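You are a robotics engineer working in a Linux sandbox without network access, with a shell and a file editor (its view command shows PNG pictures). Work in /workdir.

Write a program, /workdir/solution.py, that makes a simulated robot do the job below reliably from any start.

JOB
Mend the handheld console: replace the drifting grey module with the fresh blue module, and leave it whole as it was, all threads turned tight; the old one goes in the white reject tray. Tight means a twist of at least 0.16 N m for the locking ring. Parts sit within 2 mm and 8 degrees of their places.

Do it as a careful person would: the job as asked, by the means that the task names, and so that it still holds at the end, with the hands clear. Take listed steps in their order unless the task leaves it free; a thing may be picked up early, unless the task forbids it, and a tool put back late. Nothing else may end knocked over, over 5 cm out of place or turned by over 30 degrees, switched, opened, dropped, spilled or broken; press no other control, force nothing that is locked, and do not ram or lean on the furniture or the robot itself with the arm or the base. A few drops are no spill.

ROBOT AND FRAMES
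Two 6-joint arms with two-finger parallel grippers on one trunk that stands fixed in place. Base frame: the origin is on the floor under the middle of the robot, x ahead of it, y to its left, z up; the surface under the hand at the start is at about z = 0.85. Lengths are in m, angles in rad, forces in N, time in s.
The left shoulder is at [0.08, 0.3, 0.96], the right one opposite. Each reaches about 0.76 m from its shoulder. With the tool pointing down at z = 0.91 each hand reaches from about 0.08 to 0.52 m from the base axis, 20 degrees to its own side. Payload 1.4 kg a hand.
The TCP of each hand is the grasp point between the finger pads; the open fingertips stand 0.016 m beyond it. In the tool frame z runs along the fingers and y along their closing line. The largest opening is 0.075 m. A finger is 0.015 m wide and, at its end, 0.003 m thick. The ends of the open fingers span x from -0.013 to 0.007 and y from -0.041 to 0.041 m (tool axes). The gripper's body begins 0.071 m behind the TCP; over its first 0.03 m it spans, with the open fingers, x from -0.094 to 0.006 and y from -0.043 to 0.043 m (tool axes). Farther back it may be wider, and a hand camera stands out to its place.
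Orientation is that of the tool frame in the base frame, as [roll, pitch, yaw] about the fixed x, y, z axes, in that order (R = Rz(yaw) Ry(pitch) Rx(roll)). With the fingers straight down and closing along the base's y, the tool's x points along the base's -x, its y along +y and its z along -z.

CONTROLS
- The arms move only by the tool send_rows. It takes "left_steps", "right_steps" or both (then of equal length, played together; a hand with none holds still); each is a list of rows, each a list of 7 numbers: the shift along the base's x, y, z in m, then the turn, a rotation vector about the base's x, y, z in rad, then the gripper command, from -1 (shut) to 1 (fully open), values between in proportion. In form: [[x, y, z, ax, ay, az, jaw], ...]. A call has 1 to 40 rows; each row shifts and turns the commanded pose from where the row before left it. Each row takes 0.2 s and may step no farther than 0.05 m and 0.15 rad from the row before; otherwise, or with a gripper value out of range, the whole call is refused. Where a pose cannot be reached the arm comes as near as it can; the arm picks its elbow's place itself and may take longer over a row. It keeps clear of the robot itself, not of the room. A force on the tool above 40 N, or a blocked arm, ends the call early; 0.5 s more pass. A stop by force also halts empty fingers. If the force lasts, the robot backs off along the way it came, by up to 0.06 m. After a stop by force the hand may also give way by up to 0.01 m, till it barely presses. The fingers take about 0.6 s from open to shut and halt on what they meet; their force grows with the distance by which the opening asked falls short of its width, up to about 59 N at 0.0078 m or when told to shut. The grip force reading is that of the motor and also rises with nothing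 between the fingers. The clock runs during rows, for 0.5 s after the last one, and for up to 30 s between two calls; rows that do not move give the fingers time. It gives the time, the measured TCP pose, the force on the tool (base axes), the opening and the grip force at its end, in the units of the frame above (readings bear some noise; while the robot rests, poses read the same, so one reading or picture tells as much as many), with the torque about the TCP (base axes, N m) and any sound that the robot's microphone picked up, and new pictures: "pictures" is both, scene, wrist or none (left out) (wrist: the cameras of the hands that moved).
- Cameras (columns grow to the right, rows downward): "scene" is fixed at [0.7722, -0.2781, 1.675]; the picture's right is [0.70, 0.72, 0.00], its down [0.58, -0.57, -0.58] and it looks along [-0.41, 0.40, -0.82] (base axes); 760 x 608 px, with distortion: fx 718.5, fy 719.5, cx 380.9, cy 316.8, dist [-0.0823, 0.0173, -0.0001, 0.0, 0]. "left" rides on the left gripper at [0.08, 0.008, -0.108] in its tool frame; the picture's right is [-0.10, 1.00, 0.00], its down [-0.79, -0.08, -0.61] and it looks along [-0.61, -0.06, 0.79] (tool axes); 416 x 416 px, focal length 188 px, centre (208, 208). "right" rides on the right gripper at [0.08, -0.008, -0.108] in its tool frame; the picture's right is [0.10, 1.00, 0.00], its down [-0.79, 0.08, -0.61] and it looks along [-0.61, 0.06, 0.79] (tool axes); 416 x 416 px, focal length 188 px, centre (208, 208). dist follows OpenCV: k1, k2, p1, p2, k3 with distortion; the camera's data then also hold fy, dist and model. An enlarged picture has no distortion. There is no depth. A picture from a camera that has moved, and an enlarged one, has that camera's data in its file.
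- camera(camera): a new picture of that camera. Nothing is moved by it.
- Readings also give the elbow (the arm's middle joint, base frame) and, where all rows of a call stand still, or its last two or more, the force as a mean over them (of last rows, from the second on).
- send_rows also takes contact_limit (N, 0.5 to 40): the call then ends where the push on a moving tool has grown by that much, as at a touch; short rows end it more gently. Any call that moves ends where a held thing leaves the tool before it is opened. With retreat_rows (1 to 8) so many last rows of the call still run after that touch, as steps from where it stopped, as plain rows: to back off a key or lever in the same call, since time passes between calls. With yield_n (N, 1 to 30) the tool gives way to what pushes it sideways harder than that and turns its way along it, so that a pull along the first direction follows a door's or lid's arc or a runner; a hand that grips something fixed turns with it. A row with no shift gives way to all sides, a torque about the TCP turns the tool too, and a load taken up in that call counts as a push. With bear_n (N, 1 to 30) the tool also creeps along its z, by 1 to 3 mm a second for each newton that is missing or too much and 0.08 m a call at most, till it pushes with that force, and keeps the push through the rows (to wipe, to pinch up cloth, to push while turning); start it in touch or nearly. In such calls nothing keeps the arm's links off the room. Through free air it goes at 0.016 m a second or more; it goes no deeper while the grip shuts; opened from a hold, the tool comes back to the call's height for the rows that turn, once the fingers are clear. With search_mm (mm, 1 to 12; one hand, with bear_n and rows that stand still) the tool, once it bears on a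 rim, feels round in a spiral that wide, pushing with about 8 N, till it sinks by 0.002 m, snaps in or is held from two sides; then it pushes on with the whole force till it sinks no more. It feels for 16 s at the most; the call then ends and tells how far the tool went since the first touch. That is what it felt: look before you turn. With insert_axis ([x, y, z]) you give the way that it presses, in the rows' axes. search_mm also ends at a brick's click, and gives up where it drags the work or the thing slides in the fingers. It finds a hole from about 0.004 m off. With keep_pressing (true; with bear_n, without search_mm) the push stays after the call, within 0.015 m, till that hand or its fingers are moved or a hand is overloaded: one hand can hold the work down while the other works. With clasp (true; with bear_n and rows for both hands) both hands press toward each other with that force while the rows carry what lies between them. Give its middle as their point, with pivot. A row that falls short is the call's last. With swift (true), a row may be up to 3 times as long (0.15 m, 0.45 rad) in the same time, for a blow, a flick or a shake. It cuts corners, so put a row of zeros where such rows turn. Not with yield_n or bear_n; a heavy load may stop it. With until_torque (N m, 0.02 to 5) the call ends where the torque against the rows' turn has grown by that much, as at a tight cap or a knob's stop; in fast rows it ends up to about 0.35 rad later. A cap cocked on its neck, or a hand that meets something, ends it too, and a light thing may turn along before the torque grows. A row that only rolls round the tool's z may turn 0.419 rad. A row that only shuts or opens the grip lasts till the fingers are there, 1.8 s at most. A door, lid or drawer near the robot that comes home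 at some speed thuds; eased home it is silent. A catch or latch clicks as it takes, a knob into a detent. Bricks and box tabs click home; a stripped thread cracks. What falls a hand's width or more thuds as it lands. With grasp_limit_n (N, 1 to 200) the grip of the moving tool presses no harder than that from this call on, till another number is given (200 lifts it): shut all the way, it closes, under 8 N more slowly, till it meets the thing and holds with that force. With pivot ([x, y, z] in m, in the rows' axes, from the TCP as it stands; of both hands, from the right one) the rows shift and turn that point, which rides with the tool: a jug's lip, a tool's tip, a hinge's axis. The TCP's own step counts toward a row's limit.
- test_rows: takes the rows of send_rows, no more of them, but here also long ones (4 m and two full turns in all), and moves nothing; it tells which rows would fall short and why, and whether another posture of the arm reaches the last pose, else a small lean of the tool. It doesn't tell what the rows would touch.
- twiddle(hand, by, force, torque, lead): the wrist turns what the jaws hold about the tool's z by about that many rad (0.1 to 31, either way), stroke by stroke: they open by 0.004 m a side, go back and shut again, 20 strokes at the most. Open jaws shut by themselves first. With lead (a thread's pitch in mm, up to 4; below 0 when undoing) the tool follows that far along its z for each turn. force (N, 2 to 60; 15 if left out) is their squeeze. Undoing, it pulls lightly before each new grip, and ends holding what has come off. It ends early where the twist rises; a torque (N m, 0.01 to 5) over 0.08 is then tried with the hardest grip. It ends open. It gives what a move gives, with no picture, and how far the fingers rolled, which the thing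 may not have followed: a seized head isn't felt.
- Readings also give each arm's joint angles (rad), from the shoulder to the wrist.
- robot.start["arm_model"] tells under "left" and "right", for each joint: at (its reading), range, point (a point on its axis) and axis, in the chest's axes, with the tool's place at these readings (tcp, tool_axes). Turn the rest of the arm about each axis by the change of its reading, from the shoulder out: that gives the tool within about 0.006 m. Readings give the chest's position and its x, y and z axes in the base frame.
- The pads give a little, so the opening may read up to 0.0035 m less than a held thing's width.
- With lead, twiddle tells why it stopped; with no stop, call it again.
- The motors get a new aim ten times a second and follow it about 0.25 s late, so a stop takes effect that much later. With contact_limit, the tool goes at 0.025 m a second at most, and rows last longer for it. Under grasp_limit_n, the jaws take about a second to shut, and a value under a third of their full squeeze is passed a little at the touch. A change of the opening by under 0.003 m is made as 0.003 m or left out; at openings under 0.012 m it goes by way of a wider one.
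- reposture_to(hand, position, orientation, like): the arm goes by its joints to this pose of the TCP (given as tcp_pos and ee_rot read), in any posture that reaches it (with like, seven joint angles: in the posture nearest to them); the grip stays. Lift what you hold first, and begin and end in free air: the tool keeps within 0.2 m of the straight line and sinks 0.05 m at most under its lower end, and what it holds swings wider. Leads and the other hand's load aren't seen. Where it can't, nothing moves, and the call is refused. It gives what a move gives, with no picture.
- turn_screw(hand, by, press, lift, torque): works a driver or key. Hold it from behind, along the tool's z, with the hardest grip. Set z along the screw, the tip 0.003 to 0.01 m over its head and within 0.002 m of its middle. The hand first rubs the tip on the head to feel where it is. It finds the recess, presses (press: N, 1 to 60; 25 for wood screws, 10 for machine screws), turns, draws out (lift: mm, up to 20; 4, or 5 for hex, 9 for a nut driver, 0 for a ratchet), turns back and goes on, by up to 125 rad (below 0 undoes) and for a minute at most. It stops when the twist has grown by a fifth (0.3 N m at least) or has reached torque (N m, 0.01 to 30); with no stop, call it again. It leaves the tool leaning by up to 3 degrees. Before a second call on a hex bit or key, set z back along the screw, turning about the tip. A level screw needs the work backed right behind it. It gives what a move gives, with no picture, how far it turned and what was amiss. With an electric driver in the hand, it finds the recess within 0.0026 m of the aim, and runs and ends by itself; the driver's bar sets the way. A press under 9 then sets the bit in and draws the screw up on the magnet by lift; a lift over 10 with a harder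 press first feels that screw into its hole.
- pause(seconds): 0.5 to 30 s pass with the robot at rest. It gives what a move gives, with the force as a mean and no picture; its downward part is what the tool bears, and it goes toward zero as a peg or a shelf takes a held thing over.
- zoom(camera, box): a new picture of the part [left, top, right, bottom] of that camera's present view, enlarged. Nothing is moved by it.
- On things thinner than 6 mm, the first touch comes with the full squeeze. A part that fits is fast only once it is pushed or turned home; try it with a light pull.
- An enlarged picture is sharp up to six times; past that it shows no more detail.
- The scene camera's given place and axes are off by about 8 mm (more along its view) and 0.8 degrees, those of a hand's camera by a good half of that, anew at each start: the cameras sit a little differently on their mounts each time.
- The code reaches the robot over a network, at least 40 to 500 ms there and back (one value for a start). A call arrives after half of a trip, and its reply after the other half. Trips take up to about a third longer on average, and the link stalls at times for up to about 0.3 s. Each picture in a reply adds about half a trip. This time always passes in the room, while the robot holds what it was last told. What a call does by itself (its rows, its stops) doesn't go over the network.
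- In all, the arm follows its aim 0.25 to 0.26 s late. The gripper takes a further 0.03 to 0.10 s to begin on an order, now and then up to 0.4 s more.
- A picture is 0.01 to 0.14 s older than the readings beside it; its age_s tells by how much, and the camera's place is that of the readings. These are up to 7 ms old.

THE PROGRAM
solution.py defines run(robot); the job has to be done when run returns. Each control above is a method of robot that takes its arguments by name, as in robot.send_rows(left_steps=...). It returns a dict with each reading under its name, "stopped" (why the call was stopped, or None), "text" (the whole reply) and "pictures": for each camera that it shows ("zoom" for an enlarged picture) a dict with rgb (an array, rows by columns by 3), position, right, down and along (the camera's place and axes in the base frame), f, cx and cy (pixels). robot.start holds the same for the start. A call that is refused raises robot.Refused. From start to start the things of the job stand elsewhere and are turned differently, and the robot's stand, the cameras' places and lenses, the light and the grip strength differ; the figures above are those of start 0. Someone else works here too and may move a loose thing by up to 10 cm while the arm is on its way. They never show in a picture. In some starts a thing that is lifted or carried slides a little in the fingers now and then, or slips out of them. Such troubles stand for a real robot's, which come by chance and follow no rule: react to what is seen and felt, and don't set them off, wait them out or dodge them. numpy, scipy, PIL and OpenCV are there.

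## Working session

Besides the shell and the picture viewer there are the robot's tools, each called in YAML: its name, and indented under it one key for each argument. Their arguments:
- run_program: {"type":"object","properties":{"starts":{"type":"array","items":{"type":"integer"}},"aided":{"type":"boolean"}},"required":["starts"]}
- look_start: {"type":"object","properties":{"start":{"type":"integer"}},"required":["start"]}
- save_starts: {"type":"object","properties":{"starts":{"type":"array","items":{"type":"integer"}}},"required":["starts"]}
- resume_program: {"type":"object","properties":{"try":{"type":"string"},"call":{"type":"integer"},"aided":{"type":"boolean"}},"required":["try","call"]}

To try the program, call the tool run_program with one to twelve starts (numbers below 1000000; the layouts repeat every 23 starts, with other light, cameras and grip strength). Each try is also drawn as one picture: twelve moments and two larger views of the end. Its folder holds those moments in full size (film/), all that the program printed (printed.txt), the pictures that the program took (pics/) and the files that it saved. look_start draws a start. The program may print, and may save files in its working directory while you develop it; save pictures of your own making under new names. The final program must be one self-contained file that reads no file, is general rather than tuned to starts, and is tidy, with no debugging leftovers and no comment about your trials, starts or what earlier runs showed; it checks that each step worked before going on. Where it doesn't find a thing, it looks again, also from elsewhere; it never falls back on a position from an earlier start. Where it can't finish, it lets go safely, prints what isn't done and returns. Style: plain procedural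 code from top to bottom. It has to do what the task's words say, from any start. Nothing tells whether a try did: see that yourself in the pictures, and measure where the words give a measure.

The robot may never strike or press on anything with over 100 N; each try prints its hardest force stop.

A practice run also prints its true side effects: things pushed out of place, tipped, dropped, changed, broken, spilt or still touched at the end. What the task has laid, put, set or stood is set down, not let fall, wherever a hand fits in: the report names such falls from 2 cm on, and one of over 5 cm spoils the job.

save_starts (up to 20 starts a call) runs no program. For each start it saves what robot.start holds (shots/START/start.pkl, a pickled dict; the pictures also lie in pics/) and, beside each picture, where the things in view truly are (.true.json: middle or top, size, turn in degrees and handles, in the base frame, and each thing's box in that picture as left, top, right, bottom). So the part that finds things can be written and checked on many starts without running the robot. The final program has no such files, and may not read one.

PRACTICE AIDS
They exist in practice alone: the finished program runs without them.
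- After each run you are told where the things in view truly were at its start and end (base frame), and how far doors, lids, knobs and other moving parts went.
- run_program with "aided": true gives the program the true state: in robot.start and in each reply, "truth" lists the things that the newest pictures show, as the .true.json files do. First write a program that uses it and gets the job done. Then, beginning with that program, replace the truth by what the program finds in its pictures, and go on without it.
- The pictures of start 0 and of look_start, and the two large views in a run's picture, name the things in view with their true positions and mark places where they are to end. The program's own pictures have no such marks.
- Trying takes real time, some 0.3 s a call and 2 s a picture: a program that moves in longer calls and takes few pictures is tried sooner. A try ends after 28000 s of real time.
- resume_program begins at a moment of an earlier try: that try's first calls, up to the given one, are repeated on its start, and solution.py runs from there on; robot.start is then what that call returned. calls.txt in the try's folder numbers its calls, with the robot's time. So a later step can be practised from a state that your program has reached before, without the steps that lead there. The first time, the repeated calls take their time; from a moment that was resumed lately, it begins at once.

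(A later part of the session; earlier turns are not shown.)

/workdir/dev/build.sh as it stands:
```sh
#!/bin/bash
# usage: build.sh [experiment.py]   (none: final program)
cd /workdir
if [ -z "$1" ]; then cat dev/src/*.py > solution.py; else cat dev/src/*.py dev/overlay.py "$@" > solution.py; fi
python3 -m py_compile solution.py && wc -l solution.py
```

```bash
cd /workdir; cat dev/src/40_arm.py dev/src/50_look.py
```

```text
# ---------------------------------------------------------------- the arms

JOINTS = [0, 1, 3, 4, 5, 6]
STIFFNESS = np.array([80.0, 80.0, 80.0, 10.0, 10.0, 10.0])        # N m per rad
FRICTION = np.array([0.005, 0.016, 0.011, 0.007, 0.008, 0.008])   # rad by which a joint trails its aim
PAD = np.array([-2.0, 0.0, 10.0]) * MM                            # where the fingers hold things, in tool axes
WIDEST = 0.075

arms = {}


class Trouble(Exception):
    """A step did not work."""


def new_arm(robot, name):
    model = robot.start["arm_model"][name]
    axes = np.array(model["axis"])[JOINTS]
    arm = {"robot": robot, "name": name, "axes": axes / norm(axes, axis=1, keepdims=True),
           "points": np.array(model["point"])[JOINTS], "at": np.array(model["at"])[JOINTS],
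           "range": np.array(model["range"])[JOINTS].T, "tool": frame(model["tcp"], squared(model["tool_axes"])),
           "chest": frame(robot.start["chest position"], squared(robot.start["chest axes"])),
           "offsets": np.zeros(6), "shift": np.eye(4), "side": 1 if name == "left" else -1,
           "opening": WIDEST, "holds": None, "presses": False, "give": 0.37, "snapped": False}
    take_reading(arm, robot.start)
    camera = robot.start["pictures"][name]
    arm["aim"] = arm["joints"]
    arm["lens"] = {"f": camera["f"], "centre": np.array([camera["cx"], camera["cy"]]), "size": camera["rgb"].shape[0]}
    arm["mount"] = arm["rated mount"] = inv(tool(arm)) @ camera_pose(camera)
    return arm


def squared(axes):
    """The rotation nearest to these three axes."""
    left, _, right = np.linalg.svd(np.transpose(axes))
    return left @ right


def camera_pose(camera):
    return frame(camera["position"], squared([camera["right"], camera["down"], camera["along"]]))


def forward(arm, joints):
    """The tool's pose as it reads at these joint angles, and its Jacobian."""
    pose, axes, points = arm["chest"], [], []
    for axis, point, angle in zip(arm["axes"], arm["points"], joints - arm["at"]):
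        axes.append(pose[:3, :3] @ axis)
        points.append(apply(pose, point))
        turn = rotmat(axis * angle)
        pose = pose @ frame(point - turn @ point, turn)
    pose = pose @ arm["tool"]
    return pose, np.vstack([np.cross(axes, pose[:3, 3] - points).T, np.transpose(axes)])


def backward(arm, goal, joints):
    """The joint angles near these at which the tool's pose reads as goal, or None."""
    for _ in range(30):
        pose, jacobian = forward(arm, joints)
        miss = gap(pose, goal)
        if np.abs(miss).max() < 1e-5:
            return joints
        step = np.linalg.solve(jacobian.T @ jacobian + 1e-6 * np.eye(6), jacobian.T @ miss)
        joints = joints + step / max(1, np.abs(step).max() / 0.4)
    return None


def tool(arm, joints=None):
    """The tool's true pose, as far as the calibration knows it."""
    return arm["shift"] @ forward(arm, (arm["joints"] if joints is None else joints) + arm["offsets"])[0]


def joints_for(arm, pose, margin=0.05, bend=0.55):
    """The joint readings at which the tool truly has this pose, or None where that takes a joint too near its end
    or the elbow too straight."""
    out = pose[:3, 3] - apply(arm["chest"], arm["points"][0])
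    bearing, sign = np.arctan2(out[1], out[0]), arm["axes"][0, 2]
    seed = np.array([sign * bearing, 0.7, 1.0, 1.3, np.pi / 2, sign * wrap(bearing - heading(pose))])
    joints = backward(arm, inv(arm["shift"]) @ pose, seed)
    if joints is None:
        return None
    joints = joints - arm["offsets"]
    room = np.minimum(joints - arm["range"][0], arm["range"][1] - joints)
    return joints if room.min() > margin and joints[2] > bend else None


def hand_turn(yaw, lean, toward=None):
    """Fingers down, closing across the way yaw, and tipped by lean toward that way or another."""
    toward = yaw if toward is None else toward
    return rotmat(lean * np.array([np.sin(toward), -np.cos(toward), 0])) @ rotmat(UP * yaw) @ np.diag([-1, 1, -1])


def heading(pose):
    return np.arctan2(-pose[0, 1], pose[1, 1])


def hand_at(point, turn):
    """The tool's pose with the finger pads at this point."""
    return frame(point - turn @ PAD, turn)


def pads(arm):
    return apply(tool(arm), PAD)


def carried(arm):
    """The pose of the part in the fingers."""
    return tool(arm) @ arm["load"]


def take_reading(arm, reply):
    side = arm["name"]
    pose = frame(reply[side + "_tcp_pos"], Rotation.from_euler("xyz", reply[side + "_ee_rot"]).as_matrix())
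    arm["joints"] = backward(arm, pose, np.array(reply[side + "_joint angles"])[JOINTS])
    arm["width"] = reply[side + "_gripper_width"]
    arm["twist"] = reply[side + "_ft_torque"][2]
    arm["push"] = reply[side + "_ft_force"][2]


def play(arm, path, opening=None, **options):
    """Lead the arm's aim through a list of joint angles, one row each. A stop slackens both arms."""
    arm["opening"] = arm["opening"] if opening is None else min(opening, WIDEST)
    jaw = 2 * arm["opening"] / WIDEST - 1
    poses = [forward(arm, joints)[0] for joints in [arm["aim"], *path]]
    rows = []
    for step in map(gap, poses, poses[1:]):
        count = int(max(norm(step[:3]) / 0.045, norm(step[3:]) / 0.14)) + 1
        rows += [[*map(float, step / count), float(jaw)]] * count
    for start in range(0, len(rows), 40):
        try:
            reply = arm["robot"].send_rows(**{arm["name"] + "_steps": rows[start:start + 40]}, **options)
        except arm["robot"].Refused as refusal:
            arm["aim"] = arm["joints"]
            raise Trouble(f"a move was refused ({refusal})")
        for hand in arms.values():
            take_reading(hand, reply)
            if hand["presses"] and hand["push"] < 8:
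                hand["presses"], hand["aim"] = False, hand["joints"]
        arm["snapped"] |= "snap" in reply["text"]
        if reply["stopped"] or "out of reach" in reply["text"]:
            arm["aim"] = arm["joints"]
            raise Trouble(reply["stopped"] or f"a pose was out of the {arm['name']} hand's reach")
    arm["aim"] = path[-1]


def line(arm, first, last, pace):
    """Joint angles from first to last, with the wrist turning evenly and the tool going straight."""
    start = forward(arm, first)[0]
    step = gap(start, forward(arm, last)[0])
    turn = max(norm(step[3:]), 1.4 * np.abs(last - first)[:4].max())
    count = int(max(norm(step[:3]) / pace, turn / min(8 * pace, 0.13))) + 1
    steps = np.r_[np.ones(count - 1), (0.6, 0.3, 0.1) if pace > 0.01 else 1]
    path = []
    for share in np.cumsum(steps) / count:
        joints = first + share * (last - first)
        for _ in range(3):
            pose, jacobian = forward(arm, joints)
            joints[:3] += np.linalg.solve(jacobian[:3, :3], start[:3, 3] + share * step[:3] - pose[:3, 3])
        path.append(joints)
    return path


def reach(arm, pose):
    joints = joints_for(arm, pose, margin=0.03, bend=0.3)
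    if joints is None:
        raise Trouble(f"the {arm['name']} hand cannot reach {np.round(pose[:3, 3], 3)}")
    return joints


def within_range(arm, joints):
    return np.clip(joints, arm["range"][0] + 0.03, arm["range"][1] - 0.03)


def raised(arm, joints, height):
    """The joint angles with the tool that much higher; at the wrist's limit the hand tips instead."""
    for _ in range(8):
        joints = within_range(arm, joints + np.linalg.solve(forward(arm, joints)[1], np.r_[UP * height / 8, 0, 0, 0]))
    return joints


def steer(arm, goals, pace, opening=None):
    """Lead the aim straight from one set of joint angles to the next, each joint ahead by as much as it trails."""
    path, last = [], arm["aim"]
    for goal in goals:
        for joints in line(arm, last, goal, pace):
            path.append(within_range(arm, joints + FRICTION * np.tanh((joints - last) / min(0.1 * pace, 0.001))))
            last = joints
    play(arm, path + [last], opening)


def lead(arm, *poses, pace=0.004, opening=None):
    """Lead the aim through poses at which the hand may be touching something."""
    steer(arm, [reach(arm, pose) for pose in poses], pace, opening)


def settle(arm):
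    """What the arm ends off its aim in free air is partly drift of the aim, and is allowed for."""
    arm["aim"] = arm["aim"] + 0.4 * (arm["joints"] - arm["aim"])


def move(arm, *poses, pace=0.025, opening=None):
    lead(arm, *poses, pace=pace, opening=opening)
    settle(arm)


def loaded(arm, joints, force):
    """The aim at which the finger pads, staying at these joint angles, press with this force."""
    pose, jacobian = forward(arm, joints + arm["offsets"])
    return within_range(arm, joints + jacobian.T @ np.r_[force, np.cross(pose[:3, :3] @ PAD, force)] / STIFFNESS)


def ramp(first, last, count):
    return list(np.linspace(first, last, count + 1)[1:])


def work(arm, stages):
    """Take the hand through stages of (pose, force, rows), so that at each pose it pushes with that force."""
    path, last, load = [], arm["joints"], arm["aim"] - arm["joints"]
    for pose, force, count in stages:
        joints = reach(arm, pose)
        aim = loaded(arm, joints, np.array(force, float))
        trail = FRICTION * np.tanh((joints - last) / 0.003)
        path += [within_range(arm, step + trail) for step in ramp(last + load, aim, count)]
        last, load = joints, aim - joints
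    play(arm, path + [last + load])


def set_fingers(arm, opening, **options):
    play(arm, [arm["aim"]] * 2, opening, **options)


# ---------------------------------------------------------------- looking

TABLE = 0.85
BOARD = TABLE + 0.014
CLEAR = TABLE + 0.08
GRIP_TOP = frame([-12 * MM, 0, 20 * MM])
STEADY = [0.003, 0.003, 0.001, 0.01, 0.01, 0.02]   # by how much the console's pose may differ from a close guess
LOOKOUTS = [(0.40, 0.08), (0.42, 0.30), (0.52, 0.12), (0.40, -0.12), (0.52, -0.10), (0.52, 0.36), (0.40, -0.32),
            (0.32, 0.16), (0.32, -0.05)]
CALIBRATION_VIEWS = [(0, 20, 0), (-50, 28, -50), (0, 38, 0), (45, 30, 45), (0, 28, -50), (0, 28, 50),
                     (-25, 42, -40), (-30, 34, 40), (25, 42, 40), (60, 40, 45)]

places = {}     # the pose at which each thing was last seen; the console's is that of its socket
spots = {}      # where each part may be laid aside, the best pose first
seated = set()  # the parts that are on the console
lost = set()    # the parts that have to be searched for
fallen = set()  # the parts that may have tipped over or landed on the console
snags = []      # solids where the fingers met something unknown


def as_picture(shot, pose):
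    rgb, centre = shot["rgb"], np.array([shot["cx"], shot["cy"]])
    if "dist" in shot:
        lens = [np.array([[shot["f"], 0, shot["cx"]], [0, fy, shot["cy"]], [0, 0, 1]])
                for fy in (shot["fy"], shot["f"])]
        rgb = cv2.undistort(rgb, lens[0], np.array(shot["dist"], float), None, lens[1])
    smooth = cv2.GaussianBlur(rgb.astype(np.float32), (0, 0), 0.7)
    return {"smooth": smooth, "pose": pose, "f": shot["f"], "centre": centre}


def overview():
    shot = arms["left"]["robot"].camera(camera="scene")["pictures"]["scene"]
    return as_picture(shot, camera_pose(shot))


def wide_view(arm):
    return as_picture(arm["robot"].camera(camera=arm["name"])["pictures"][arm["name"]], tool(arm) @ arm["mount"])


def close_up(arm, point, size):
    """An enlarged picture from the hand's camera that spans size about this point."""
    view = dict(arm["lens"], pose=tool(arm) @ arm["mount"])
    depth = max(apply(inv(view["pose"]), point)[2], 0.05)
    half = int(np.clip(size * view["f"] / depth / 2, view["size"] / 12 + 1, view["size"] / 2))
    x, y = map(int, np.clip(project(view, point), half, view["size"] - half))
    reply = arm["robot"].zoom(camera=arm["name"], box=[x - half, y - half, x + half, y + half])
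    return as_picture(reply["pictures"]["zoom"], view["pose"])


def fingers(arm):
    """The solids with which the hand hides things from its camera."""
    one = placed(frame([0, arm["width"] / 2, 0]), FINGER)
    return placed(tool(arm), one + placed(np.diag([1.0, -1, 1, 1]), one))


def patches(picture, mask, z):
    """The middle, the two sides and the outline in the picture of each patch of a mask, taken to lie at height z."""
    mask = cv2.morphologyEx(mask.astype(np.uint8), cv2.MORPH_CLOSE, np.ones((3, 3)))
    found = []
    for contour in cv2.findContours(mask, cv2.RETR_EXTERNAL, cv2.CHAIN_APPROX_SIMPLE)[0]:
        pixels = cv2.convexHull(contour)[:, 0]
        if len(pixels) > 2 and rays(picture, pixels)[:, 2].max() < -0.1:
            outline = np.float32([on_level(picture, pixel + 0.5, z)[:2] / MM for pixel in pixels])
            centre, sides, _ = cv2.minAreaRect(outline)
            found.append((np.r_[np.array(centre) * MM, z], np.sort(sides) * MM, pixels))
    return found


def travel(arm, goal, opening=None):
    """Stop pressing, go up clear of everything, over to the goal and down to it."""
    if arm["presses"]:
        arm["presses"] = False
        play(arm, ramp(arm["aim"], arm["touch"], 8))
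        move(arm, above(tool(arm), 0.02), pace=0.005)
    goals = [raised(arm, joints, CLEAR - tool(arm, joints)[2, 3]) for joints in (arm["joints"], reach(arm, goal))
             if tool(arm, joints)[2, 3] < CLEAR - 0.003]
    steer(arm, goals + [reach(arm, goal)], 0.025, opening)
    settle(arm)


def other(arm):
    return arms["right" if arm["name"] == "left" else "left"]


def rest(arm):
    """Take the hand out of the way, to its own side."""
    pose = hand_at(np.array([0.36, 0.32 * arm["side"], 0.96]), hand_turn(0, 20 * DEG))
    if norm(gap(tool(arm), pose)[:3]) > 0.02:
        travel(arm, pose)


def make_room(arm, point):
    """Send the other hand away if it is near this point."""
    if arm["side"] * (point[1] - pads(other(arm))[1]) < (0.16 if other(arm)["presses"] else 0.25):
        rest(other(arm))


def survey(arm, point):
    """A wide picture of the table about this point."""
    point = np.array(point[:2])
    make_room(arm, point)
    out = point - [0.08, 0.3 * arm["side"]]
    for back, lean in ((0.03, 22), (0.05, 26), (0.08, 30), (0.12, 34), (0.2, 40)):
        turn = hand_turn(np.arctan2(out[1], out[0]) / 2, lean * DEG)
        pose = hand_at(np.r_[point - back * out / norm(out), 0.985], turn)
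        if joints_for(arm, pose, bend=0.9) is not None:
            travel(arm, pose, opening=None if arm["holds"] else WIDEST)
            break
    return wide_view(arm)


def surveys(first=()):
    """Wide pictures of one part of the table after another, each with the arm that took it."""
    for point in [*first, *LOOKOUTS]:
        arm = arms["left" if point[1] > 0 else "right"]
        yield arm, survey(arm, point)


# ---------------------------------------------------------------- finding the console and calibrating on it

def orange_grips(picture):
    return [spot for spot, sides, _ in patches(picture, colour_map(picture, "orange") > 0.5, BOARD + 0.015)
            if 0.035 < sides[0] < 0.1 and 0.08 < sides[1] < 0.14]


def grips_in(picture):
    """The console's pose from its two orange grips, or None."""
    grips = orange_grips(picture)
    pairs = [(abs(norm(a - b) - 0.182), a, b) for a in grips for b in grips if a[1] > b[1]]
    if not pairs or min(pairs, key=lambda pair: pair[0])[0] > 0.03:
        return None
    _, left, right = min(pairs, key=lambda pair: pair[0])
    turn = UP * np.arctan2(right[0] - left[0], left[1] - right[1])
    return frame([*(left + right)[:2] / 2, BOARD], turn) @ frame([0.012, 0.091, 0])


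def solve_calibration(arm, views, guess):
    """Find the joints' offsets, the camera's mount and the grip's pose that explain the views best. Gives that
    pose and by how far the worst view misses it."""
    doubt = np.r_[0.003, 0.015, 0.015, 0.05, 0.04, 0.06, [0.004] * 3, [0.006] * 3, 0.1, 0.1, 0.5]
    noise = np.array([0.0005, 0.0005, 0.0005, 0.005, 0.005, 0.003])
    mount = arm["rated mount"]

    def grip(unknowns):
        return nudge(guess, np.r_[unknowns[12:14], 0, 0, 0, unknowns[14]])

    def misses(unknowns):
        seen = [forward(arm, joints + unknowns[:6])[0] @ nudge(mount, unknowns[6:12]) @ pose for joints, pose in views]
        return np.array([gap(grip(unknowns) @ GRIP_TOP, pose @ GRIP_TOP) for pose in seen])

    best = least_squares(lambda x: np.r_[(misses(x) / noise).ravel(), x / doubt], np.zeros(15), x_scale=doubt).x
    arm["offsets"], arm["mount"] = best[:6], nudge(mount, best[6:12])
    return grip(best), norm(misses(best)[:, :3], axis=1).max()


def rough_poses(arm, picture, grip):
    """The poses that a grip may have, going by its orange patch, for each amount by which the wrist may sag."""
    poses = [grip]
    for sag in (0, -0.035, 0.035, -0.07, 0.07, -0.105, 0.105):
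        error = tool(arm, arm["joints"] + [0, 0, 0, sag, 0, 0]) @ inv(tool(arm))
        view = dict(picture, pose=error @ picture["pose"])
        found = [spot for spot, sides, _ in patches(view, colour_map(picture, "orange") > 0.5, BOARD + 0.013)
                 if sides[0] > 0.03 and sides[1] < 0.16]
        spot = min(found, key=lambda spot: norm(spot - grip[:3, 3]), default=(grip @ GRIP_TOP)[:3, 3])
        poses += [inv(error) @ frame([*spot[:2], BOARD], UP * (yaw_of(grip) + turn * DEG)) @ frame([0.012, 0, 0])
                  for turn in range(-9, 10, 3)]
    return poses


def calibrate(arm, shape, grip):
    """Look at one grip of the console from several sides. Gives its pose as this arm then has it."""
    views, miss = [], 0
    for yaw, lean, toward in np.array(CALIBRATION_VIEWS) * DEG:
        spot = (grip @ GRIP_TOP)[:3, 3]
        pose = hand_at(spot + UP * 0.06, hand_turn(yaw, lean, toward))
        if len(views) == 6 or joints_for(arm, pose, bend=0.95) is None:
            continue
        move(arm, pose, opening=WIDEST)
        picture = close_up(arm, spot, 0.15 if views else 0.23)
        guesses = rough_poses(arm, picture, grip)
        seen, quality = recognise(picture, shape, guesses, [0.01] * 3 + [0.05] * 3, fingers(arm))
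        if quality > 0.7:
            views.append((arm["joints"], inv(picture["pose"]) @ seen))
            grip, miss = solve_calibration(arm, views, grip)
    if len(views) < 3 or miss > 0.003:
        raise Trouble("the console was not seen well enough")
    return grip


def find_console():
    left, right = arms["left"], arms["right"]
    for arm in (left, right):
        arm.update(offsets=np.zeros(6), shift=np.eye(4), mount=arm["rated mount"])
        rest(arm)
    hint = grips_in(overview())
    poses = (grips_in(picture) for _, picture in surveys([] if hint is None else [hint[:3, 3] - [0, 0.07, 0]]))
    console = next((pose for pose in poses if pose is not None), hint)
    if console is None:
        raise Trouble("the console was not found")
    rest(right)
    console = calibrate(left, LEFT_GRIP, console)
    rest(left)
    right["shift"] = console @ RIGHT_STICK @ inv(calibrate(right, RIGHT_GRIP, console @ RIGHT_STICK))
    if norm(apply(right["shift"], pads(right)) - pads(right)) > 0.02:
        raise Trouble("the two hands do not agree on where the console is")
    places["console"] = console


def console_shape():
    if COVER in seated:
        return LEFT_GRIP if CAP in seated else SCREEN + SHAPES[COVER]
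    return SOCKET + next((SHAPES[name] for name in (RING, OLD, NEW) if name in seated), [])


def follow_console():
    """Find the console again after it has moved, by the grip that stays on it."""
    last = places["console"] @ RIGHT_STICK
    rest(arms["right"])
    for arm, picture in surveys([last[:3, 3]]):
        for spot in sorted(orange_grips(picture), key=lambda spot: norm(spot - last[:3, 3]))[:2]:
            guesses = [frame([*spot[:2], BOARD], UP * (yaw_of(last) + turn * DEG)) @ frame([0.012, 0, 0])
                       for turn in range(-45, 46, 3)]
            pose, quality = recognise(close_up(arm, spot, 0.18), RIGHT_GRIP, guesses, STEADY, fingers(arm))
            if quality > 0.7:
                places["console"] = upright(pose, BOARD) @ inv(RIGHT_STICK)
                return


def look_at_console(arm):
    """See where the console is now, by the grip on this arm's side."""
    shape, end = (console_shape(), np.eye(4)) if arm["name"] == "left" else (RIGHT_GRIP, RIGHT_STICK)
    guess = places["console"] @ end
    hidden = fingers(arm) + (placed(carried(arm), SHAPES[arm["holds"]], "mask") if arm["holds"] else [])
    picture = close_up(arm, (guess @ GRIP_TOP)[:3, 3] - UP * 0.01, 0.14)
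    pose, quality = fit(picture, shape, guess, STEADY, hidden)
    if quality < 0.75:
        turned = [nudge(guess, np.r_[0, 0, 0, UP * turn * DEG]) for turn in range(-8, 9, 2)]
        pose, quality = recognise(picture, shape, turned, STEADY, hidden, 0.02)
    if quality < 0.65:
        follow_console()
        raise Trouble("the console was not where it had been")
    if arm["name"] == "left":
        places["console"] = upright(pose)
    elif norm(gap(guess, pose)[:2]) > 0.006 or abs(gap(guess, pose)[5]) > 2 * DEG:
        places["console"] = upright(pose, BOARD) @ inv(end)


def hold_console(force=17):
    """Press the console onto the table with the right hand's shut fingers on its screen."""
    right = arms["right"]
    if right["presses"]:
        return
    turns = [hand_turn(-10 * DEG, lean * DEG, 65 * DEG) for lean in (25, 29, 33, 37, 41)]
    spot = np.array([-12, -116, 9]) * MM
    over = apply(places["console"], spot) + UP * 0.045
    turn = next((turn for turn in turns if joints_for(right, hand_at(over, turn), bend=0.85) is not None), turns[-1])
    if not arms["left"]["holds"]:
        make_room(right, over)
    travel(right, hand_at(over, turn), opening=0)
    look_at_console(right)
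    pose = hand_at(apply(places["console"], spot), turn)
    move(right, above(pose, 0.02))
    lead(right, above(pose, -0.002))
    touch = right["touch"] = right["aim"]
    aim = loaded(right, touch, -force * UP)
    give = norm(gap(tool(right, touch), tool(right, aim))[3:])
    try:
        play(right, ramp(touch, touch + (aim - touch) * min(1, right["give"] / give), 8))
    except Trouble:   # the soft arm counts as blocked when it gives by too great an angle
        right["give"] = max(0.9 * right["give"], 0.3)
        raise
    right["presses"] = True
    if right["push"] < 10:
        raise Trouble("the console could not be held down")
```

```bash
cd /workdir; dev/build.sh; awk 'length > 120 {print FILENAME": "FNR}' solution.py; python3 - <<'E'
import ast,re,collections
src=open('/workdir/solution.py').read()
t=ast.parse(src)
names=collections.Counter(n.id for n in ast.walk(t) if isinstance(n,ast.Name) and isinstance(n.ctx,ast.Load))
top=[]
for n in t.body:
    if isinstance(n,(ast.FunctionDef,ast.ClassDef)): top.append(n.name)
    elif isinstance(n,ast.Assign):
        for tg in n.targets:
            top+= [x.id for x in ast.walk(tg) if isinstance(x,ast.Name)]
    elif isinstance(n,(ast.Import,ast.ImportFrom)):
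        top+=[(a.asname or a.name) for a in n.names]
print('unused top:',[x for x in top if names[x]==0])
print('dups:',[x for x,c in collections.Counter(top).items() if c>1])
for f in ast.walk(t):
    if isinstance(f,ast.FunctionDef):
        st={n.id for n in ast.walk(f) if isinstance(n,ast.Name) and isinstance(n.ctx,ast.Store)}|{a.arg for a in f.args.args}
        ld={n.id for n in ast.walk(f) if isinstance(n,ast.Name) and isinstance(n.ctx,ast.Load)}
        if st-ld-{'_'}: print(f.name, st-ld-{'_'})
import builtins
alln={n.id for n in ast.walk(t) if isinstance(n,ast.Name) and isinstance(n.ctx,ast.Store)}|set(top)|set(dir(builtins))|{a.arg for f in ast.walk(t) if isinstance(f,(ast.FunctionDef,ast.Lambda)) for a in f.args.args+([f.args.vararg] if f.args.vararg else [])+([f.args.kwarg] if f.args.kwarg else [])}|{f.name for f in ast.walk(t) if isinstance(f,ast.FunctionDef)}|{h.name for h in ast.walk(t) if isinstance(h,ast.ExceptHandler)}
print('undefined:',[x for x in names if x not in alln])
E
grep -nE "truth|open\(|pickle|imwrite|print\(|import " solution.py; grep -n -B2 -A2 "^# -----" solution.py | head -120
```

```text
1655 solution.py
unused top: ['run']
dups: []
undefined: []
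8:from itertools import product
10:import cv2
11:import numpy as np
12:from scipy.ndimage import map_coordinates
13:from scipy.optimize import least_squares
14:from scipy.spatial import ConvexHull
15:from scipy.spatial.transform import Rotation
1649:            print(f"Stopped because {trouble}. Not done:", "; ".join(words for words, *_ in STEPS[number:]))
1655:            print(f"The {arm['name']} hand is not clear, because {trouble}.")
22-
23-
24:# ---------------------------------------------------------------- poses (4 x 4 matrices)
25-
26-def rotmat(vector):
--
82-
83-
84:# ---------------------------------------------------------------- shapes: convex solids, in mm
85-
86-def rect(x0, x1, y0, y1):
--
175-          for levels in ([(-9, 5, 4, 17), (-26, 6, 8, -6)], [(-26, 6, 8, -6), (-34, 9, 21, -40)])]
176-
177:# ---------------------------------------------------------------- fitting shapes to pictures
178-
179-def hollows(image, focal):
--
403-
404-
405:# ---------------------------------------------------------------- the arms
406-
407-JOINTS = [0, 1, 3, 4, 5, 6]
--
633-
634-
635:# ---------------------------------------------------------------- looking
636-
637-TABLE = 0.85
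--
751-
752-
753:# ---------------------------------------------------------------- finding the console and calibrating on it
754-
755-def orange_grips(picture):
--
909-
910-
911:# ---------------------------------------------------------------- finding loose things
912-
913-LIKENESS = {   # each part's colour, the width of a view that shows it whole, and the size of its patches of colour
--
1120-
1121-
1122:# ---------------------------------------------------------------- picking up and setting down
1123-
1124-HOVER = 0.04
--
1379-
1380-
1381:# ---------------------------------------------------------------- taking the console apart
1382-
1383-STROKE = (-55 * DEG, 35 * DEG)
--
1476-
1477-
1478:# ---------------------------------------------------------------- putting it together
1479-
1480-ENTRIES = {   # the edge that leads (mm), the tilt about x and y (degrees), and how far off it is first set down (mm)
--
1590-
1591-
1592:# ---------------------------------------------------------------- the job
1593-
1594-def recover(arm):
```

```bash
cd /workdir; echo >> dev/src/25_parts.py; dev/build.sh; sed -n 172,181p solution.py; md5sum solution.py; cp solution.py dev/final_074.py
```

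```text
1656 solution.py
FINGERTIP = np.array([(x, thickness, z) for x0, x1, thickness, z in ((-8, 4, 3, 16), (-17, 5, 5, 5), (-25, 5, 7, -6))
                      for x in np.linspace(x0, x1, 3)]) * MM
FINGER = [hull("mask", [(x, y, z) for x0, x1, thickness, z in levels for x in (x0, x1) for y in (-0.5, thickness)])
          for levels in ([(-9, 5, 4, 17), (-26, 6, 8, -6)], [(-26, 6, 8, -6), (-34, 9, 21, -40)])]


# ---------------------------------------------------------------- fitting shapes to pictures

def hollows(image, focal):
    """By how much each pixel lies below its surroundings on every side."""
d6f810b10dcaf4be63c08849e2eb7fc1  solution.py
```

run_program:
  starts: [20,21,22,145,146,147,148,149,150,151]

```text
start 20: the program ran to its end; ended at 830 s after 313 calls; force stops 0; side effects: none; picture: runs/074_start20/film.png
truly, at the start (base frame, m): fresh blue module middle [0.522, 0.098, 0.861], turned -120.0 degrees; console grip cover middle [0.42, 0.111, 0.874], turned -90.0 degrees; console thumb cap middle [0.432, 0.111, 0.887], turned -90.0 degrees; white reject tray top [0.41, -0.185, 0.854], turned -90.0 degrees; spares tray middle [0.41, 0.225, 0.853], turned -90.0 degrees; white reject tray middle [0.41, -0.185, 0.853], turned -90.0 degrees; board brush middle [0.595, -0.2, 0.867], turned -10.0 degrees; rubber stamp middle [0.615, 0.335, 0.889], turned -90.0 degrees; sponge middle [0.6, 0.17, 0.866]; repair ticket middle [0.587, 0.45, 0.85], turned -90.0 degrees; handheld console middle [0.42, 0.02, 0.873], turned -90.0 degrees; flux-stained main board middle [0.613, -0.05, 0.854], turned -90.0 degrees; scrap tray middle [0.72, 0.25, 0.867], turned -90.0 degrees; new joystick module middle [0.696, 0.16, 0.863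], turned -90.0 degrees; new joystick module middle [0.696, 0.122, 0.863], turned -90.0 degrees; board tray middle [0.655, -0.05, 0.856], turned -90.0 degrees
truly, at the end (base frame, m): fresh blue module middle [0.522, 0.098, 0.861], turned -120.0 degrees; console grip cover middle [0.42, 0.111, 0.874], turned -90.0 degrees; console thumb cap middle [0.432, 0.111, 0.887], turned -90.0 degrees; white reject tray top [0.41, -0.185, 0.854], turned -90.0 degrees; spares tray middle [0.41, 0.225, 0.853], turned -90.0 degrees; white reject tray middle [0.41, -0.185, 0.853], turned -90.0 degrees; board brush middle [0.595, -0.2, 0.867], turned -10.0 degrees; sponge middle [0.6, 0.17, 0.866]; handheld console middle [0.42, 0.02, 0.873], turned -90.0 degrees; flux-stained main board middle [0.613, -0.05, 0.854], turned -90.0 degrees; worn joystick module middle [0.723, 0.272, 0.863], turned -90.0 degrees; scrap tray middle [0.72, 0.25, 0.867], turned -90.0 degrees; new joystick module middle [0.696, 0.16, 0.863], turned -90.0 degrees; worn joystick module middle [0.723, 0.233, 0.863], turned -50.0 degrees; new joystick module middle [0.696, 0.122, 0.863], turned -90.0 degrees; board tray middle [0.655, -0.05, 0.856], turned -90.0 degrees
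Stopped because the two hands do not agree on where the console is. Not done: find the console; take off the thumb cap; take off the grip cover; take off the locking ring; take off the grey module; put the grey module in the reject tray; put on the blue module; put on the locking ring; tighten the locking ring; put on the grip cover; put on the thumb cap; see that the grey module is still in the reject tray

start 21: the program ran to its end; ended at 664 s after 352 calls; force stops 0; side effects: none; picture: runs/074_start21/film.png
truly, at the start (base frame, m): fresh blue module middle [0.501, 0.031, 0.861], turned 111.0 degrees; console grip cover middle [0.42, 0.111, 0.874], turned -90.0 degrees; console thumb cap middle [0.432, 0.111, 0.887], turned -90.0 degrees; white reject tray top [0.41, -0.185, 0.854], turned -90.0 degrees; spares tray middle [0.41, 0.225, 0.853], turned -90.0 degrees; white reject tray middle [0.41, -0.185, 0.853], turned -90.0 degrees; board brush middle [0.595, -0.2, 0.867], turned -10.0 degrees; sponge middle [0.6, 0.17, 0.866]; repair ticket middle [0.587, 0.45, 0.85], turned -90.0 degrees; handheld console middle [0.42, 0.02, 0.873], turned -90.0 degrees; ink pad middle [0.7, 0.445, 0.858], turned -90.0 degrees; flux-stained main board middle [0.613, -0.05, 0.854], turned -90.0 degrees; new joystick module middle [0.696, 0.122, 0.863], turned -90.0 degrees; board tray middle [0.655, -0.05, 0.856], turned -90.0 degrees; new joystick module middle [0.696, 0.084, 0.863], turned -90.0 degrees; parts tray middle [0.72, 0.12, 0.861], turned -90.0 degrees
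truly, at the end (base frame, m): fresh blue module middle [0.43, 0.11, 0.875], turned -90.0 degrees; console grip cover middle [0.418, 0.111, 0.874], turned -90.0 degrees; console thumb cap middle [0.43, 0.111, 0.887], turned -90.0 degrees; drifting grey module middle [0.407, -0.185, 0.865], turned -89.0 degrees; white reject tray top [0.41, -0.185, 0.854], turned -90.0 degrees; spares tray middle [0.41, 0.225, 0.853], turned -90.0 degrees; white reject tray middle [0.41, -0.185, 0.853], turned -90.0 degrees; rubber stamp middle [0.615, 0.335, 0.889], turned -90.0 degrees; board brush middle [0.595, -0.2, 0.867], turned -10.0 degrees; sponge middle [0.6, 0.17, 0.866]; handheld console middle [0.418, 0.02, 0.873], turned -90.0 degrees; ink pad middle [0.7, 0.445, 0.858], turned -90.0 degrees; flux-stained main board middle [0.613, -0.05, 0.854], turned -90.0 degrees; scrap tray middle [0.72, 0.25, 0.867], turned -90.0 degrees; worn joystick module middle [0.723, 0.272, 0.863], turned -90.0 degrees; new joystick module middle [0.696, 0.16, 0.863], turned -90.0 degrees

start 22: the program ran to its end; ended at 573 s after 324 calls; force stops 0; side effects: none; picture: runs/074_start22/film.png
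truly, at the start (base frame, m): fresh blue module middle [0.328, -0.115, 0.861], turned 155.0 degrees; console grip cover middle [0.42, 0.011, 0.874], turned -90.0 degrees; console thumb cap middle [0.432, 0.011, 0.887], turned -90.0 degrees; white reject tray top [0.41, -0.285, 0.854], turned -90.0 degrees; white reject tray middle [0.41, -0.285, 0.853], turned -90.0 degrees; spares tray middle [0.41, 0.125, 0.853], turned -90.0 degrees; board brush middle [0.595, -0.3, 0.867], turned -10.0 degrees; repair ticket middle [0.587, 0.35, 0.85], turned -90.0 degrees; handheld console middle [0.42, -0.08, 0.873], turned -90.0 degrees; rubber stamp middle [0.615, 0.235, 0.889], turned -90.0 degrees; flux-stained main board middle [0.613, -0.15, 0.854], turned -90.0 degrees; ink pad middle [0.7, 0.345, 0.858], turned -90.0 degrees; board tray middle [0.655, -0.15, 0.856], turned -90.0 degrees; sponge middle [0.6, 0.07, 0.866]; unsoldered main board middle [0.701, -0.15, 0.854], turned -90.0 degrees; worn joystick module middle [0.723, 0.172, 0.863], turned -90.0 degrees
truly, at the end (base frame, m): fresh blue module middle [0.428, 0.012, 0.875], turned -89.0 degrees; locking ring middle [0.428, 0.013, 0.872], turned -120.0 degrees; console grip cover middle [0.416, 0.013, 0.874], turned -89.0 degrees; console thumb cap middle [0.428, 0.013, 0.887], turned -88.0 degrees; drifting grey module middle [0.41, -0.286, 0.865], turned -90.0 degrees; white reject tray top [0.41, -0.285, 0.854], turned -90.0 degrees; white reject tray middle [0.41, -0.285, 0.853], turned -90.0 degrees; spares tray middle [0.41, 0.125, 0.853], turned -90.0 degrees; handheld console middle [0.418, -0.078, 0.873], turned -89.0 degrees; board brush middle [0.595, -0.3, 0.867], turned -10.0 degrees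; repair ticket middle [0.587, 0.35, 0.85], turned -90.0 degrees; rubber stamp middle [0.615, 0.235, 0.889], turned -90.0 degrees; flux-stained main board middle [0.613, -0.15, 0.854], turned -90.0 degrees; ink pad middle [0.7, 0.345, 0.858], turned -90.0 degrees; board tray middle [0.655, -0.15, 0.856], turned -90.0 degrees; sponge middle [0.6, 0.07, 0.866]

start 145: the program ran to its end; ended at 765 s after 349 calls; force stops 0; side effects: none; picture: runs/074_start145/film.png
truly, at the start (base frame, m): fresh blue module middle [0.461, 0.326, 0.861], turned -71.0 degrees; console grip cover middle [0.47, 0.111, 0.874], turned -90.0 degrees; console thumb cap middle [0.482, 0.111, 0.887], turned -90.0 degrees; white reject tray top [0.46, -0.185, 0.854], turned -90.0 degrees; spares tray middle [0.46, 0.225, 0.853], turned -90.0 degrees; white reject tray middle [0.46, -0.185, 0.853], turned -90.0 degrees; board brush middle [0.645, -0.2, 0.867], turned -10.0 degrees; rubber stamp middle [0.665, 0.335, 0.889], turned -90.0 degrees; sponge middle [0.65, 0.17, 0.866]; handheld console middle [0.47, 0.02, 0.873], turned -90.0 degrees; flux-stained main board middle [0.663, -0.05, 0.854], turned -90.0 degrees; new joystick module middle [0.746, 0.16, 0.863], turned -90.0 degrees; scrap tray middle [0.77, 0.25, 0.867], turned -90.0 degrees; new joystick module middle [0.746, 0.122, 0.863], turned -90.0 degrees; board tray middle [0.705, -0.05, 0.856], turned -90.0 degrees; new joystick module middle [0.746, 0.084, 0.863], turned -90.0 degrees
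truly, at the end (base frame, m): fresh blue module middle [0.48, 0.111, 0.875], turned -89.0 degrees; locking ring middle [0.48, 0.112, 0.872], turned -36.0 degrees; console grip cover middle [0.468, 0.113, 0.874], turned -90.0 degrees; console thumb cap middle [0.48, 0.112, 0.887], turned -82.0 degrees; drifting grey module middle [0.462, -0.185, 0.865], turned -90.0 degrees; white reject tray top [0.46, -0.185, 0.854], turned -90.0 degrees; spares tray middle [0.46, 0.225, 0.853], turned -90.0 degrees; white reject tray middle [0.46, -0.185, 0.853], turned -90.0 degrees; rubber stamp middle [0.665, 0.335, 0.889], turned -90.0 degrees; board brush middle [0.645, -0.2, 0.867], turned -10.0 degrees; repair ticket middle [0.637, 0.45, 0.85], turned -90.0 degrees; sponge middle [0.65, 0.17, 0.866]; handheld console middle [0.469, 0.021, 0.873], turned -90.0 degrees; ink pad middle [0.75, 0.445, 0.858], turned -90.0 degrees; flux-stained main board middle [0.663, -0.05, 0.854], turned -90.0 degrees; scrap tray middle [0.77, 0.25, 0.867], turned -90.0 degrees

start 146: the program ran to its end; ended at 727 s after 355 calls; force stops 0; side effects: none; picture: runs/074_start146/film.png
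truly, at the start (base frame, m): fresh blue module middle [0.509, 0.207, 0.861], turned -55.0 degrees; console grip cover middle [0.42, 0.211, 0.874], turned -90.0 degrees; console thumb cap middle [0.432, 0.211, 0.887], turned -90.0 degrees; white reject tray top [0.41, -0.085, 0.854], turned -90.0 degrees; spares tray middle [0.41, 0.325, 0.853], turned -90.0 degrees; handheld console middle [0.42, 0.12, 0.873], turned -90.0 degrees; sponge middle [0.6, 0.27, 0.866]; white reject tray middle [0.41, -0.085, 0.853], turned -90.0 degrees; rubber stamp middle [0.615, 0.435, 0.889], turned -90.0 degrees; board brush middle [0.595, -0.1, 0.867], turned -10.0 degrees; new joystick module middle [0.696, 0.26, 0.863], turned -90.0 degrees; new joystick module middle [0.696, 0.222, 0.863], turned -90.0 degrees; repair ticket middle [0.587, 0.55, 0.85], turned -90.0 degrees; scrap tray middle [0.72, 0.35, 0.867], turned -90.0 degrees; worn joystick module middle [0.723, 0.333, 0.863], turned -50.0 degrees; flux-stained main board middle [0.613, 0.05, 0.854], turned -90.0 degrees
truly, at the end (base frame, m): fresh blue module middle [0.432, 0.211, 0.875], turned -90.0 degrees; console grip cover middle [0.42, 0.212, 0.874], turned -90.0 degrees; console thumb cap middle [0.432, 0.212, 0.887], turned -91.0 degrees; drifting grey module middle [0.413, -0.078, 0.865], turned -90.0 degrees; white reject tray top [0.41, -0.085, 0.854], turned -90.0 degrees; spares tray middle [0.41, 0.325, 0.853], turned -90.0 degrees; handheld console middle [0.42, 0.121, 0.873], turned -90.0 degrees; sponge middle [0.6, 0.27, 0.866]; white reject tray middle [0.41, -0.085, 0.853], turned -90.0 degrees; rubber stamp middle [0.615, 0.435, 0.889], turned -90.0 degrees; board brush middle [0.595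, -0.1, 0.867], turned -10.0 degrees; new joystick module middle [0.696, 0.26, 0.863], turned -90.0 degrees; new joystick module middle [0.696, 0.222, 0.863], turned -90.0 degrees; scrap tray middle [0.72, 0.35, 0.867], turned -90.0 degrees; new joystick module middle [0.696, 0.184, 0.863], turned -90.0 degrees; worn joystick module middle [0.723, 0.333, 0.863], turned -50.0 degrees
truly, parts that move: tweezers leg turns from 0 (shut) to 4 (open) degrees: -0 at the start, -0 to -0 on the way, -0 at the end

start 147: the program ran to its end; ended at 664 s after 363 calls; force stops 0; side effects: none; picture: runs/074_start147/film.png
truly, at the start (base frame, m): fresh blue module middle [0.508, 0.242, 0.861], turned 58.0 degrees; console grip cover middle [0.42, 0.061, 0.874], turned -90.0 degrees; console thumb cap middle [0.432, 0.061, 0.887], turned -90.0 degrees; white reject tray top [0.41, -0.235, 0.854], turned -90.0 degrees; white reject tray middle [0.41, -0.235, 0.853], turned -90.0 degrees; spares tray middle [0.41, 0.175, 0.853], turned -90.0 degrees; board brush middle [0.595, -0.25, 0.867], turned -10.0 degrees; rubber stamp middle [0.615, 0.285, 0.889], turned -90.0 degrees; repair ticket middle [0.587, 0.4, 0.85], turned -90.0 degrees; handheld console middle [0.42, -0.03, 0.873], turned -90.0 degrees; sponge middle [0.6, 0.12, 0.866]; flux-stained main board middle [0.613, -0.1, 0.854], turned -90.0 degrees; ink pad middle [0.7, 0.395, 0.858], turned -90.0 degrees; board tray middle [0.655, -0.1, 0.856], turned -90.0 degrees; worn joystick module middle [0.723, 0.222, 0.863], turned -90.0 degrees; scrap tray middle [0.72, 0.2, 0.867], turned -90.0 degrees
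truly, at the end (base frame, m): fresh blue module middle [0.429, 0.06, 0.875], turned -90.0 degrees; console grip cover middle [0.417, 0.061, 0.874], turned -90.0 degrees; console thumb cap middle [0.429, 0.061, 0.887], turned -88.0 degrees; drifting grey module middle [0.412, -0.235, 0.865], turned -89.0 degrees; white reject tray top [0.41, -0.235, 0.854], turned -90.0 degrees; white reject tray middle [0.41, -0.235, 0.853], turned -90.0 degrees; spares tray middle [0.41, 0.175, 0.853], turned -90.0 degrees; board brush middle [0.595, -0.25, 0.867], turned -10.0 degrees; repair ticket middle [0.587, 0.4, 0.85], turned -90.0 degrees; rubber stamp middle [0.615, 0.285, 0.889], turned -90.0 degrees; handheld console middle [0.418, -0.03, 0.873], turned -89.0 degrees; sponge middle [0.6, 0.12, 0.866]; flux-stained main board middle [0.613, -0.1, 0.854], turned -90.0 degrees; ink pad middle [0.7, 0.395, 0.858], turned -90.0 degrees; board tray middle [0.655, -0.1, 0.856], turned -90.0 degrees; worn joystick module middle [0.723, 0.222, 0.863], turned -90.0 degrees

start 148: the program ran to its end; ended at 626 s after 332 calls; force stops 0; side effects: none; picture: runs/074_start148/film.png
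truly, at the start (base frame, m): fresh blue module middle [0.448, 0.319, 0.865], turned -92.0 degrees; console grip cover middle [0.47, 0.161, 0.874], turned -90.0 degrees; console thumb cap middle [0.482, 0.161, 0.887], turned -90.0 degrees; white reject tray top [0.46, -0.135, 0.854], turned -90.0 degrees; spares tray middle [0.465, 0.291, 0.853], turned -129.0 degrees; white reject tray middle [0.46, -0.135, 0.853], turned -90.0 degrees; handheld console middle [0.47, 0.07, 0.873], turned -90.0 degrees; sponge middle [0.65, 0.22, 0.866]; rubber stamp middle [0.665, 0.385, 0.889], turned -90.0 degrees; board brush middle [0.645, -0.15, 0.867], turned -10.0 degrees; repair ticket middle [0.637, 0.5, 0.85], turned -90.0 degrees; new joystick module middle [0.746, 0.21, 0.863], turned -90.0 degrees; new joystick module middle [0.746, 0.172, 0.863], turned -90.0 degrees; scrap tray middle [0.77, 0.3, 0.867], turned -90.0 degrees; new joystick module middle [0.746, 0.134, 0.863], turned -90.0 degrees; ink pad middle [0.75, 0.495, 0.858], turned -90.0 degrees
truly, at the end (base frame, m): fresh blue module middle [0.48, 0.161, 0.875], turned -89.0 degrees; locking ring middle [0.48, 0.162, 0.872], turned -35.0 degrees; console grip cover middle [0.468, 0.162, 0.874], turned -90.0 degrees; console thumb cap middle [0.48, 0.162, 0.887], turned -90.0 degrees; drifting grey module middle [0.457, -0.135, 0.865], turned -90.0 degrees; white reject tray top [0.46, -0.135, 0.854], turned -90.0 degrees; spares tray middle [0.465, 0.291, 0.853], turned -129.0 degrees; white reject tray middle [0.46, -0.135, 0.853], turned -90.0 degrees; handheld console middle [0.469, 0.071, 0.873], turned -89.0 degrees; sponge middle [0.65, 0.22, 0.866]; rubber stamp middle [0.665, 0.385, 0.889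], turned -90.0 degrees; board brush middle [0.645, -0.15, 0.867], turned -10.0 degrees; repair ticket middle [0.637, 0.5, 0.85], turned -90.0 degrees; new joystick module middle [0.746, 0.21, 0.863], turned -90.0 degrees; scrap tray middle [0.77, 0.3, 0.867], turned -90.0 degrees; new joystick module middle [0.746, 0.172, 0.863], turned -90.0 degrees

start 149: the program ran to its end; ended at 858 s after 407 calls; force stops 0; side effects: none; picture: runs/074_start149/film.png
truly, at the start (base frame, m): fresh blue module middle [0.367, 0.061, 0.861], turned 83.0 degrees; console grip cover middle [0.47, 0.211, 0.874], turned -90.0 degrees; console thumb cap middle [0.482, 0.211, 0.887], turned -90.0 degrees; white reject tray top [0.46, -0.085, 0.854], turned -90.0 degrees; spares tray middle [0.46, 0.325, 0.853], turned -90.0 degrees; handheld console middle [0.47, 0.12, 0.873], turned -90.0 degrees; white reject tray middle [0.46, -0.085, 0.853], turned -90.0 degrees; sponge middle [0.65, 0.27, 0.866]; rubber stamp middle [0.665, 0.435, 0.889], turned -90.0 degrees; board brush middle [0.645, -0.1, 0.867], turned -10.0 degrees; repair ticket middle [0.637, 0.55, 0.85], turned -90.0 degrees; new joystick module middle [0.746, 0.26, 0.863], turned -90.0 degrees; new joystick module middle [0.746, 0.222, 0.863], turned -90.0 degrees; flux-stained main board middle [0.663, 0.05, 0.854], turned -90.0 degrees; new joystick module middle [0.746, 0.184, 0.863], turned -90.0 degrees; scrap tray middle [0.77, 0.35, 0.867], turned -90.0 degrees
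truly, at the end (base frame, m): fresh blue module middle [0.481, 0.214, 0.875], turned -89.0 degrees; console grip cover middle [0.469, 0.215, 0.874], turned -90.0 degrees; console thumb cap middle [0.481, 0.215, 0.887], turned -90.0 degrees; drifting grey module middle [0.46, -0.088, 0.865], turned -90.0 degrees; white reject tray top [0.46, -0.085, 0.854], turned -90.0 degrees; spares tray middle [0.46, 0.325, 0.853], turned -90.0 degrees; handheld console middle [0.47, 0.123, 0.873], turned -89.0 degrees; white reject tray middle [0.46, -0.085, 0.853], turned -90.0 degrees; sponge middle [0.65, 0.27, 0.866]; board brush middle [0.645, -0.1, 0.867], turned -10.0 degrees; new joystick module middle [0.746, 0.26, 0.863], turned -90.0 degrees; new joystick module middle [0.746, 0.222, 0.863], turned -90.0 degrees; flux-stained main board middle [0.663, 0.05, 0.854], turned -90.0 degrees; scrap tray middle [0.77, 0.35, 0.867], turned -90.0 degrees; new joystick module middle [0.746, 0.184, 0.863], turned -90.0 degrees; tweezers middle [0.691, -0.568, 0.853], turned -90.0 degrees
truly, parts that move: tweezers leg turns from 0 (shut) to 4 (open) degrees: -0 at the start, -0 to -0 on the way, -0 at the end

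start 150: the program ran to its end; ended at 610 s after 338 calls; force stops 0; side effects: none; picture: runs/074_start150/film.png
truly, at the start (base frame, m): fresh blue module middle [0.379, 0.081, 0.861], turned -171.0 degrees; console grip cover middle [0.47, 0.061, 0.874], turned -90.0 degrees; console thumb cap middle [0.482, 0.061, 0.887], turned -90.0 degrees; white reject tray top [0.46, -0.235, 0.854], turned -90.0 degrees; white reject tray middle [0.46, -0.235, 0.853], turned -90.0 degrees; spares tray middle [0.46, 0.175, 0.853], turned -90.0 degrees; board brush middle [0.645, -0.25, 0.867], turned -10.0 degrees; handheld console middle [0.47, -0.03, 0.873], turned -90.0 degrees; sponge middle [0.65, 0.12, 0.866]; flux-stained main board middle [0.663, -0.1, 0.854], turned -90.0 degrees; board tray middle [0.705, -0.1, 0.856], turned -90.0 degrees; scrap tray middle [0.77, 0.2, 0.867], turned -90.0 degrees; unsoldered main board middle [0.751, -0.1, 0.854], turned -90.0 degrees; new joystick module middle [0.746, 0.072, 0.863], turned -90.0 degrees; new thumb cap middle [0.792, 0.11, 0.861], turned -90.0 degrees; parts tray middle [0.77, 0.07, 0.861], turned -90.0 degrees
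truly, at the end (base frame, m): fresh blue module middle [0.481, 0.06, 0.875], turned -90.0 degrees; locking ring middle [0.481, 0.061, 0.872], turned -120.0 degrees; console grip cover middle [0.469, 0.061, 0.874], turned -90.0 degrees; console thumb cap middle [0.481, 0.061, 0.887], turned -89.0 degrees; drifting grey module middle [0.461, -0.235, 0.865], turned -90.0 degrees; white reject tray top [0.46, -0.235, 0.854], turned -90.0 degrees; white reject tray middle [0.46, -0.235, 0.853], turned -90.0 degrees; spares tray middle [0.46, 0.175, 0.853], turned -90.0 degrees; handheld console middle [0.469, -0.03, 0.873], turned -90.0 degrees; board brush middle [0.645, -0.25, 0.867], turned -10.0 degrees; repair ticket middle [0.637, 0.4, 0.85], turned -90.0 degrees; rubber stamp middle [0.665, 0.285, 0.889], turned -90.0 degrees; sponge middle [0.65, 0.12, 0.866]; flux-stained main board middle [0.663, -0.1, 0.854], turned -90.0 degrees; ink pad middle [0.75, 0.395, 0.858], turned -90.0 degrees; board tray middle [0.705, -0.1, 0.856], turned -90.0 degrees

start 151: the program ran to its end; ended at 784 s after 355 calls; force stops 0; side effects: none; picture: runs/074_start151/film.png
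truly, at the start (base frame, m): fresh blue module middle [0.379, 0.277, 0.861], turned 89.0 degrees; console grip cover middle [0.47, 0.161, 0.874], turned -90.0 degrees; console thumb cap middle [0.482, 0.161, 0.887], turned -90.0 degrees; white reject tray top [0.46, -0.135, 0.854], turned -90.0 degrees; spares tray middle [0.46, 0.275, 0.853], turned -90.0 degrees; white reject tray middle [0.46, -0.135, 0.853], turned -90.0 degrees; handheld console middle [0.47, 0.07, 0.873], turned -90.0 degrees; sponge middle [0.65, 0.22, 0.866]; rubber stamp middle [0.665, 0.385, 0.889], turned -90.0 degrees; board brush middle [0.645, -0.15, 0.867], turned -10.0 degrees; repair ticket middle [0.637, 0.5, 0.85], turned -90.0 degrees; new joystick module middle [0.746, 0.21, 0.863], turned -90.0 degrees; new joystick module middle [0.746, 0.172, 0.863], turned -90.0 degrees; scrap tray middle [0.77, 0.3, 0.867], turned -90.0 degrees; worn joystick module middle [0.773, 0.322, 0.863], turned -90.0 degrees; new joystick module middle [0.746, 0.134, 0.863], turned -90.0 degrees
truly, at the end (base frame, m): fresh blue module middle [0.482, 0.161, 0.875], turned -90.0 degrees; locking ring middle [0.482, 0.162, 0.872], turned -40.0 degrees; console grip cover middle [0.47, 0.163, 0.874], turned -90.0 degrees; console thumb cap middle [0.482, 0.162, 0.887], turned -88.0 degrees; drifting grey module middle [0.462, -0.135, 0.865], turned -90.0 degrees; white reject tray top [0.46, -0.135, 0.854], turned -90.0 degrees; spares tray middle [0.46, 0.275, 0.853], turned -90.0 degrees; white reject tray middle [0.46, -0.135, 0.853], turned -90.0 degrees; handheld console middle [0.47, 0.071, 0.873], turned -90.0 degrees; sponge middle [0.65, 0.22, 0.866]; rubber stamp middle [0.665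, 0.385, 0.889], turned -90.0 degrees; board brush middle [0.645, -0.15, 0.867], turned -10.0 degrees; repair ticket middle [0.637, 0.5, 0.85], turned -90.0 degrees; new joystick module middle [0.746, 0.21, 0.863], turned -90.0 degrees; scrap tray middle [0.77, 0.3, 0.867], turned -90.0 degrees; new joystick module middle [0.746, 0.172, 0.863], turned -90.0 degrees
```

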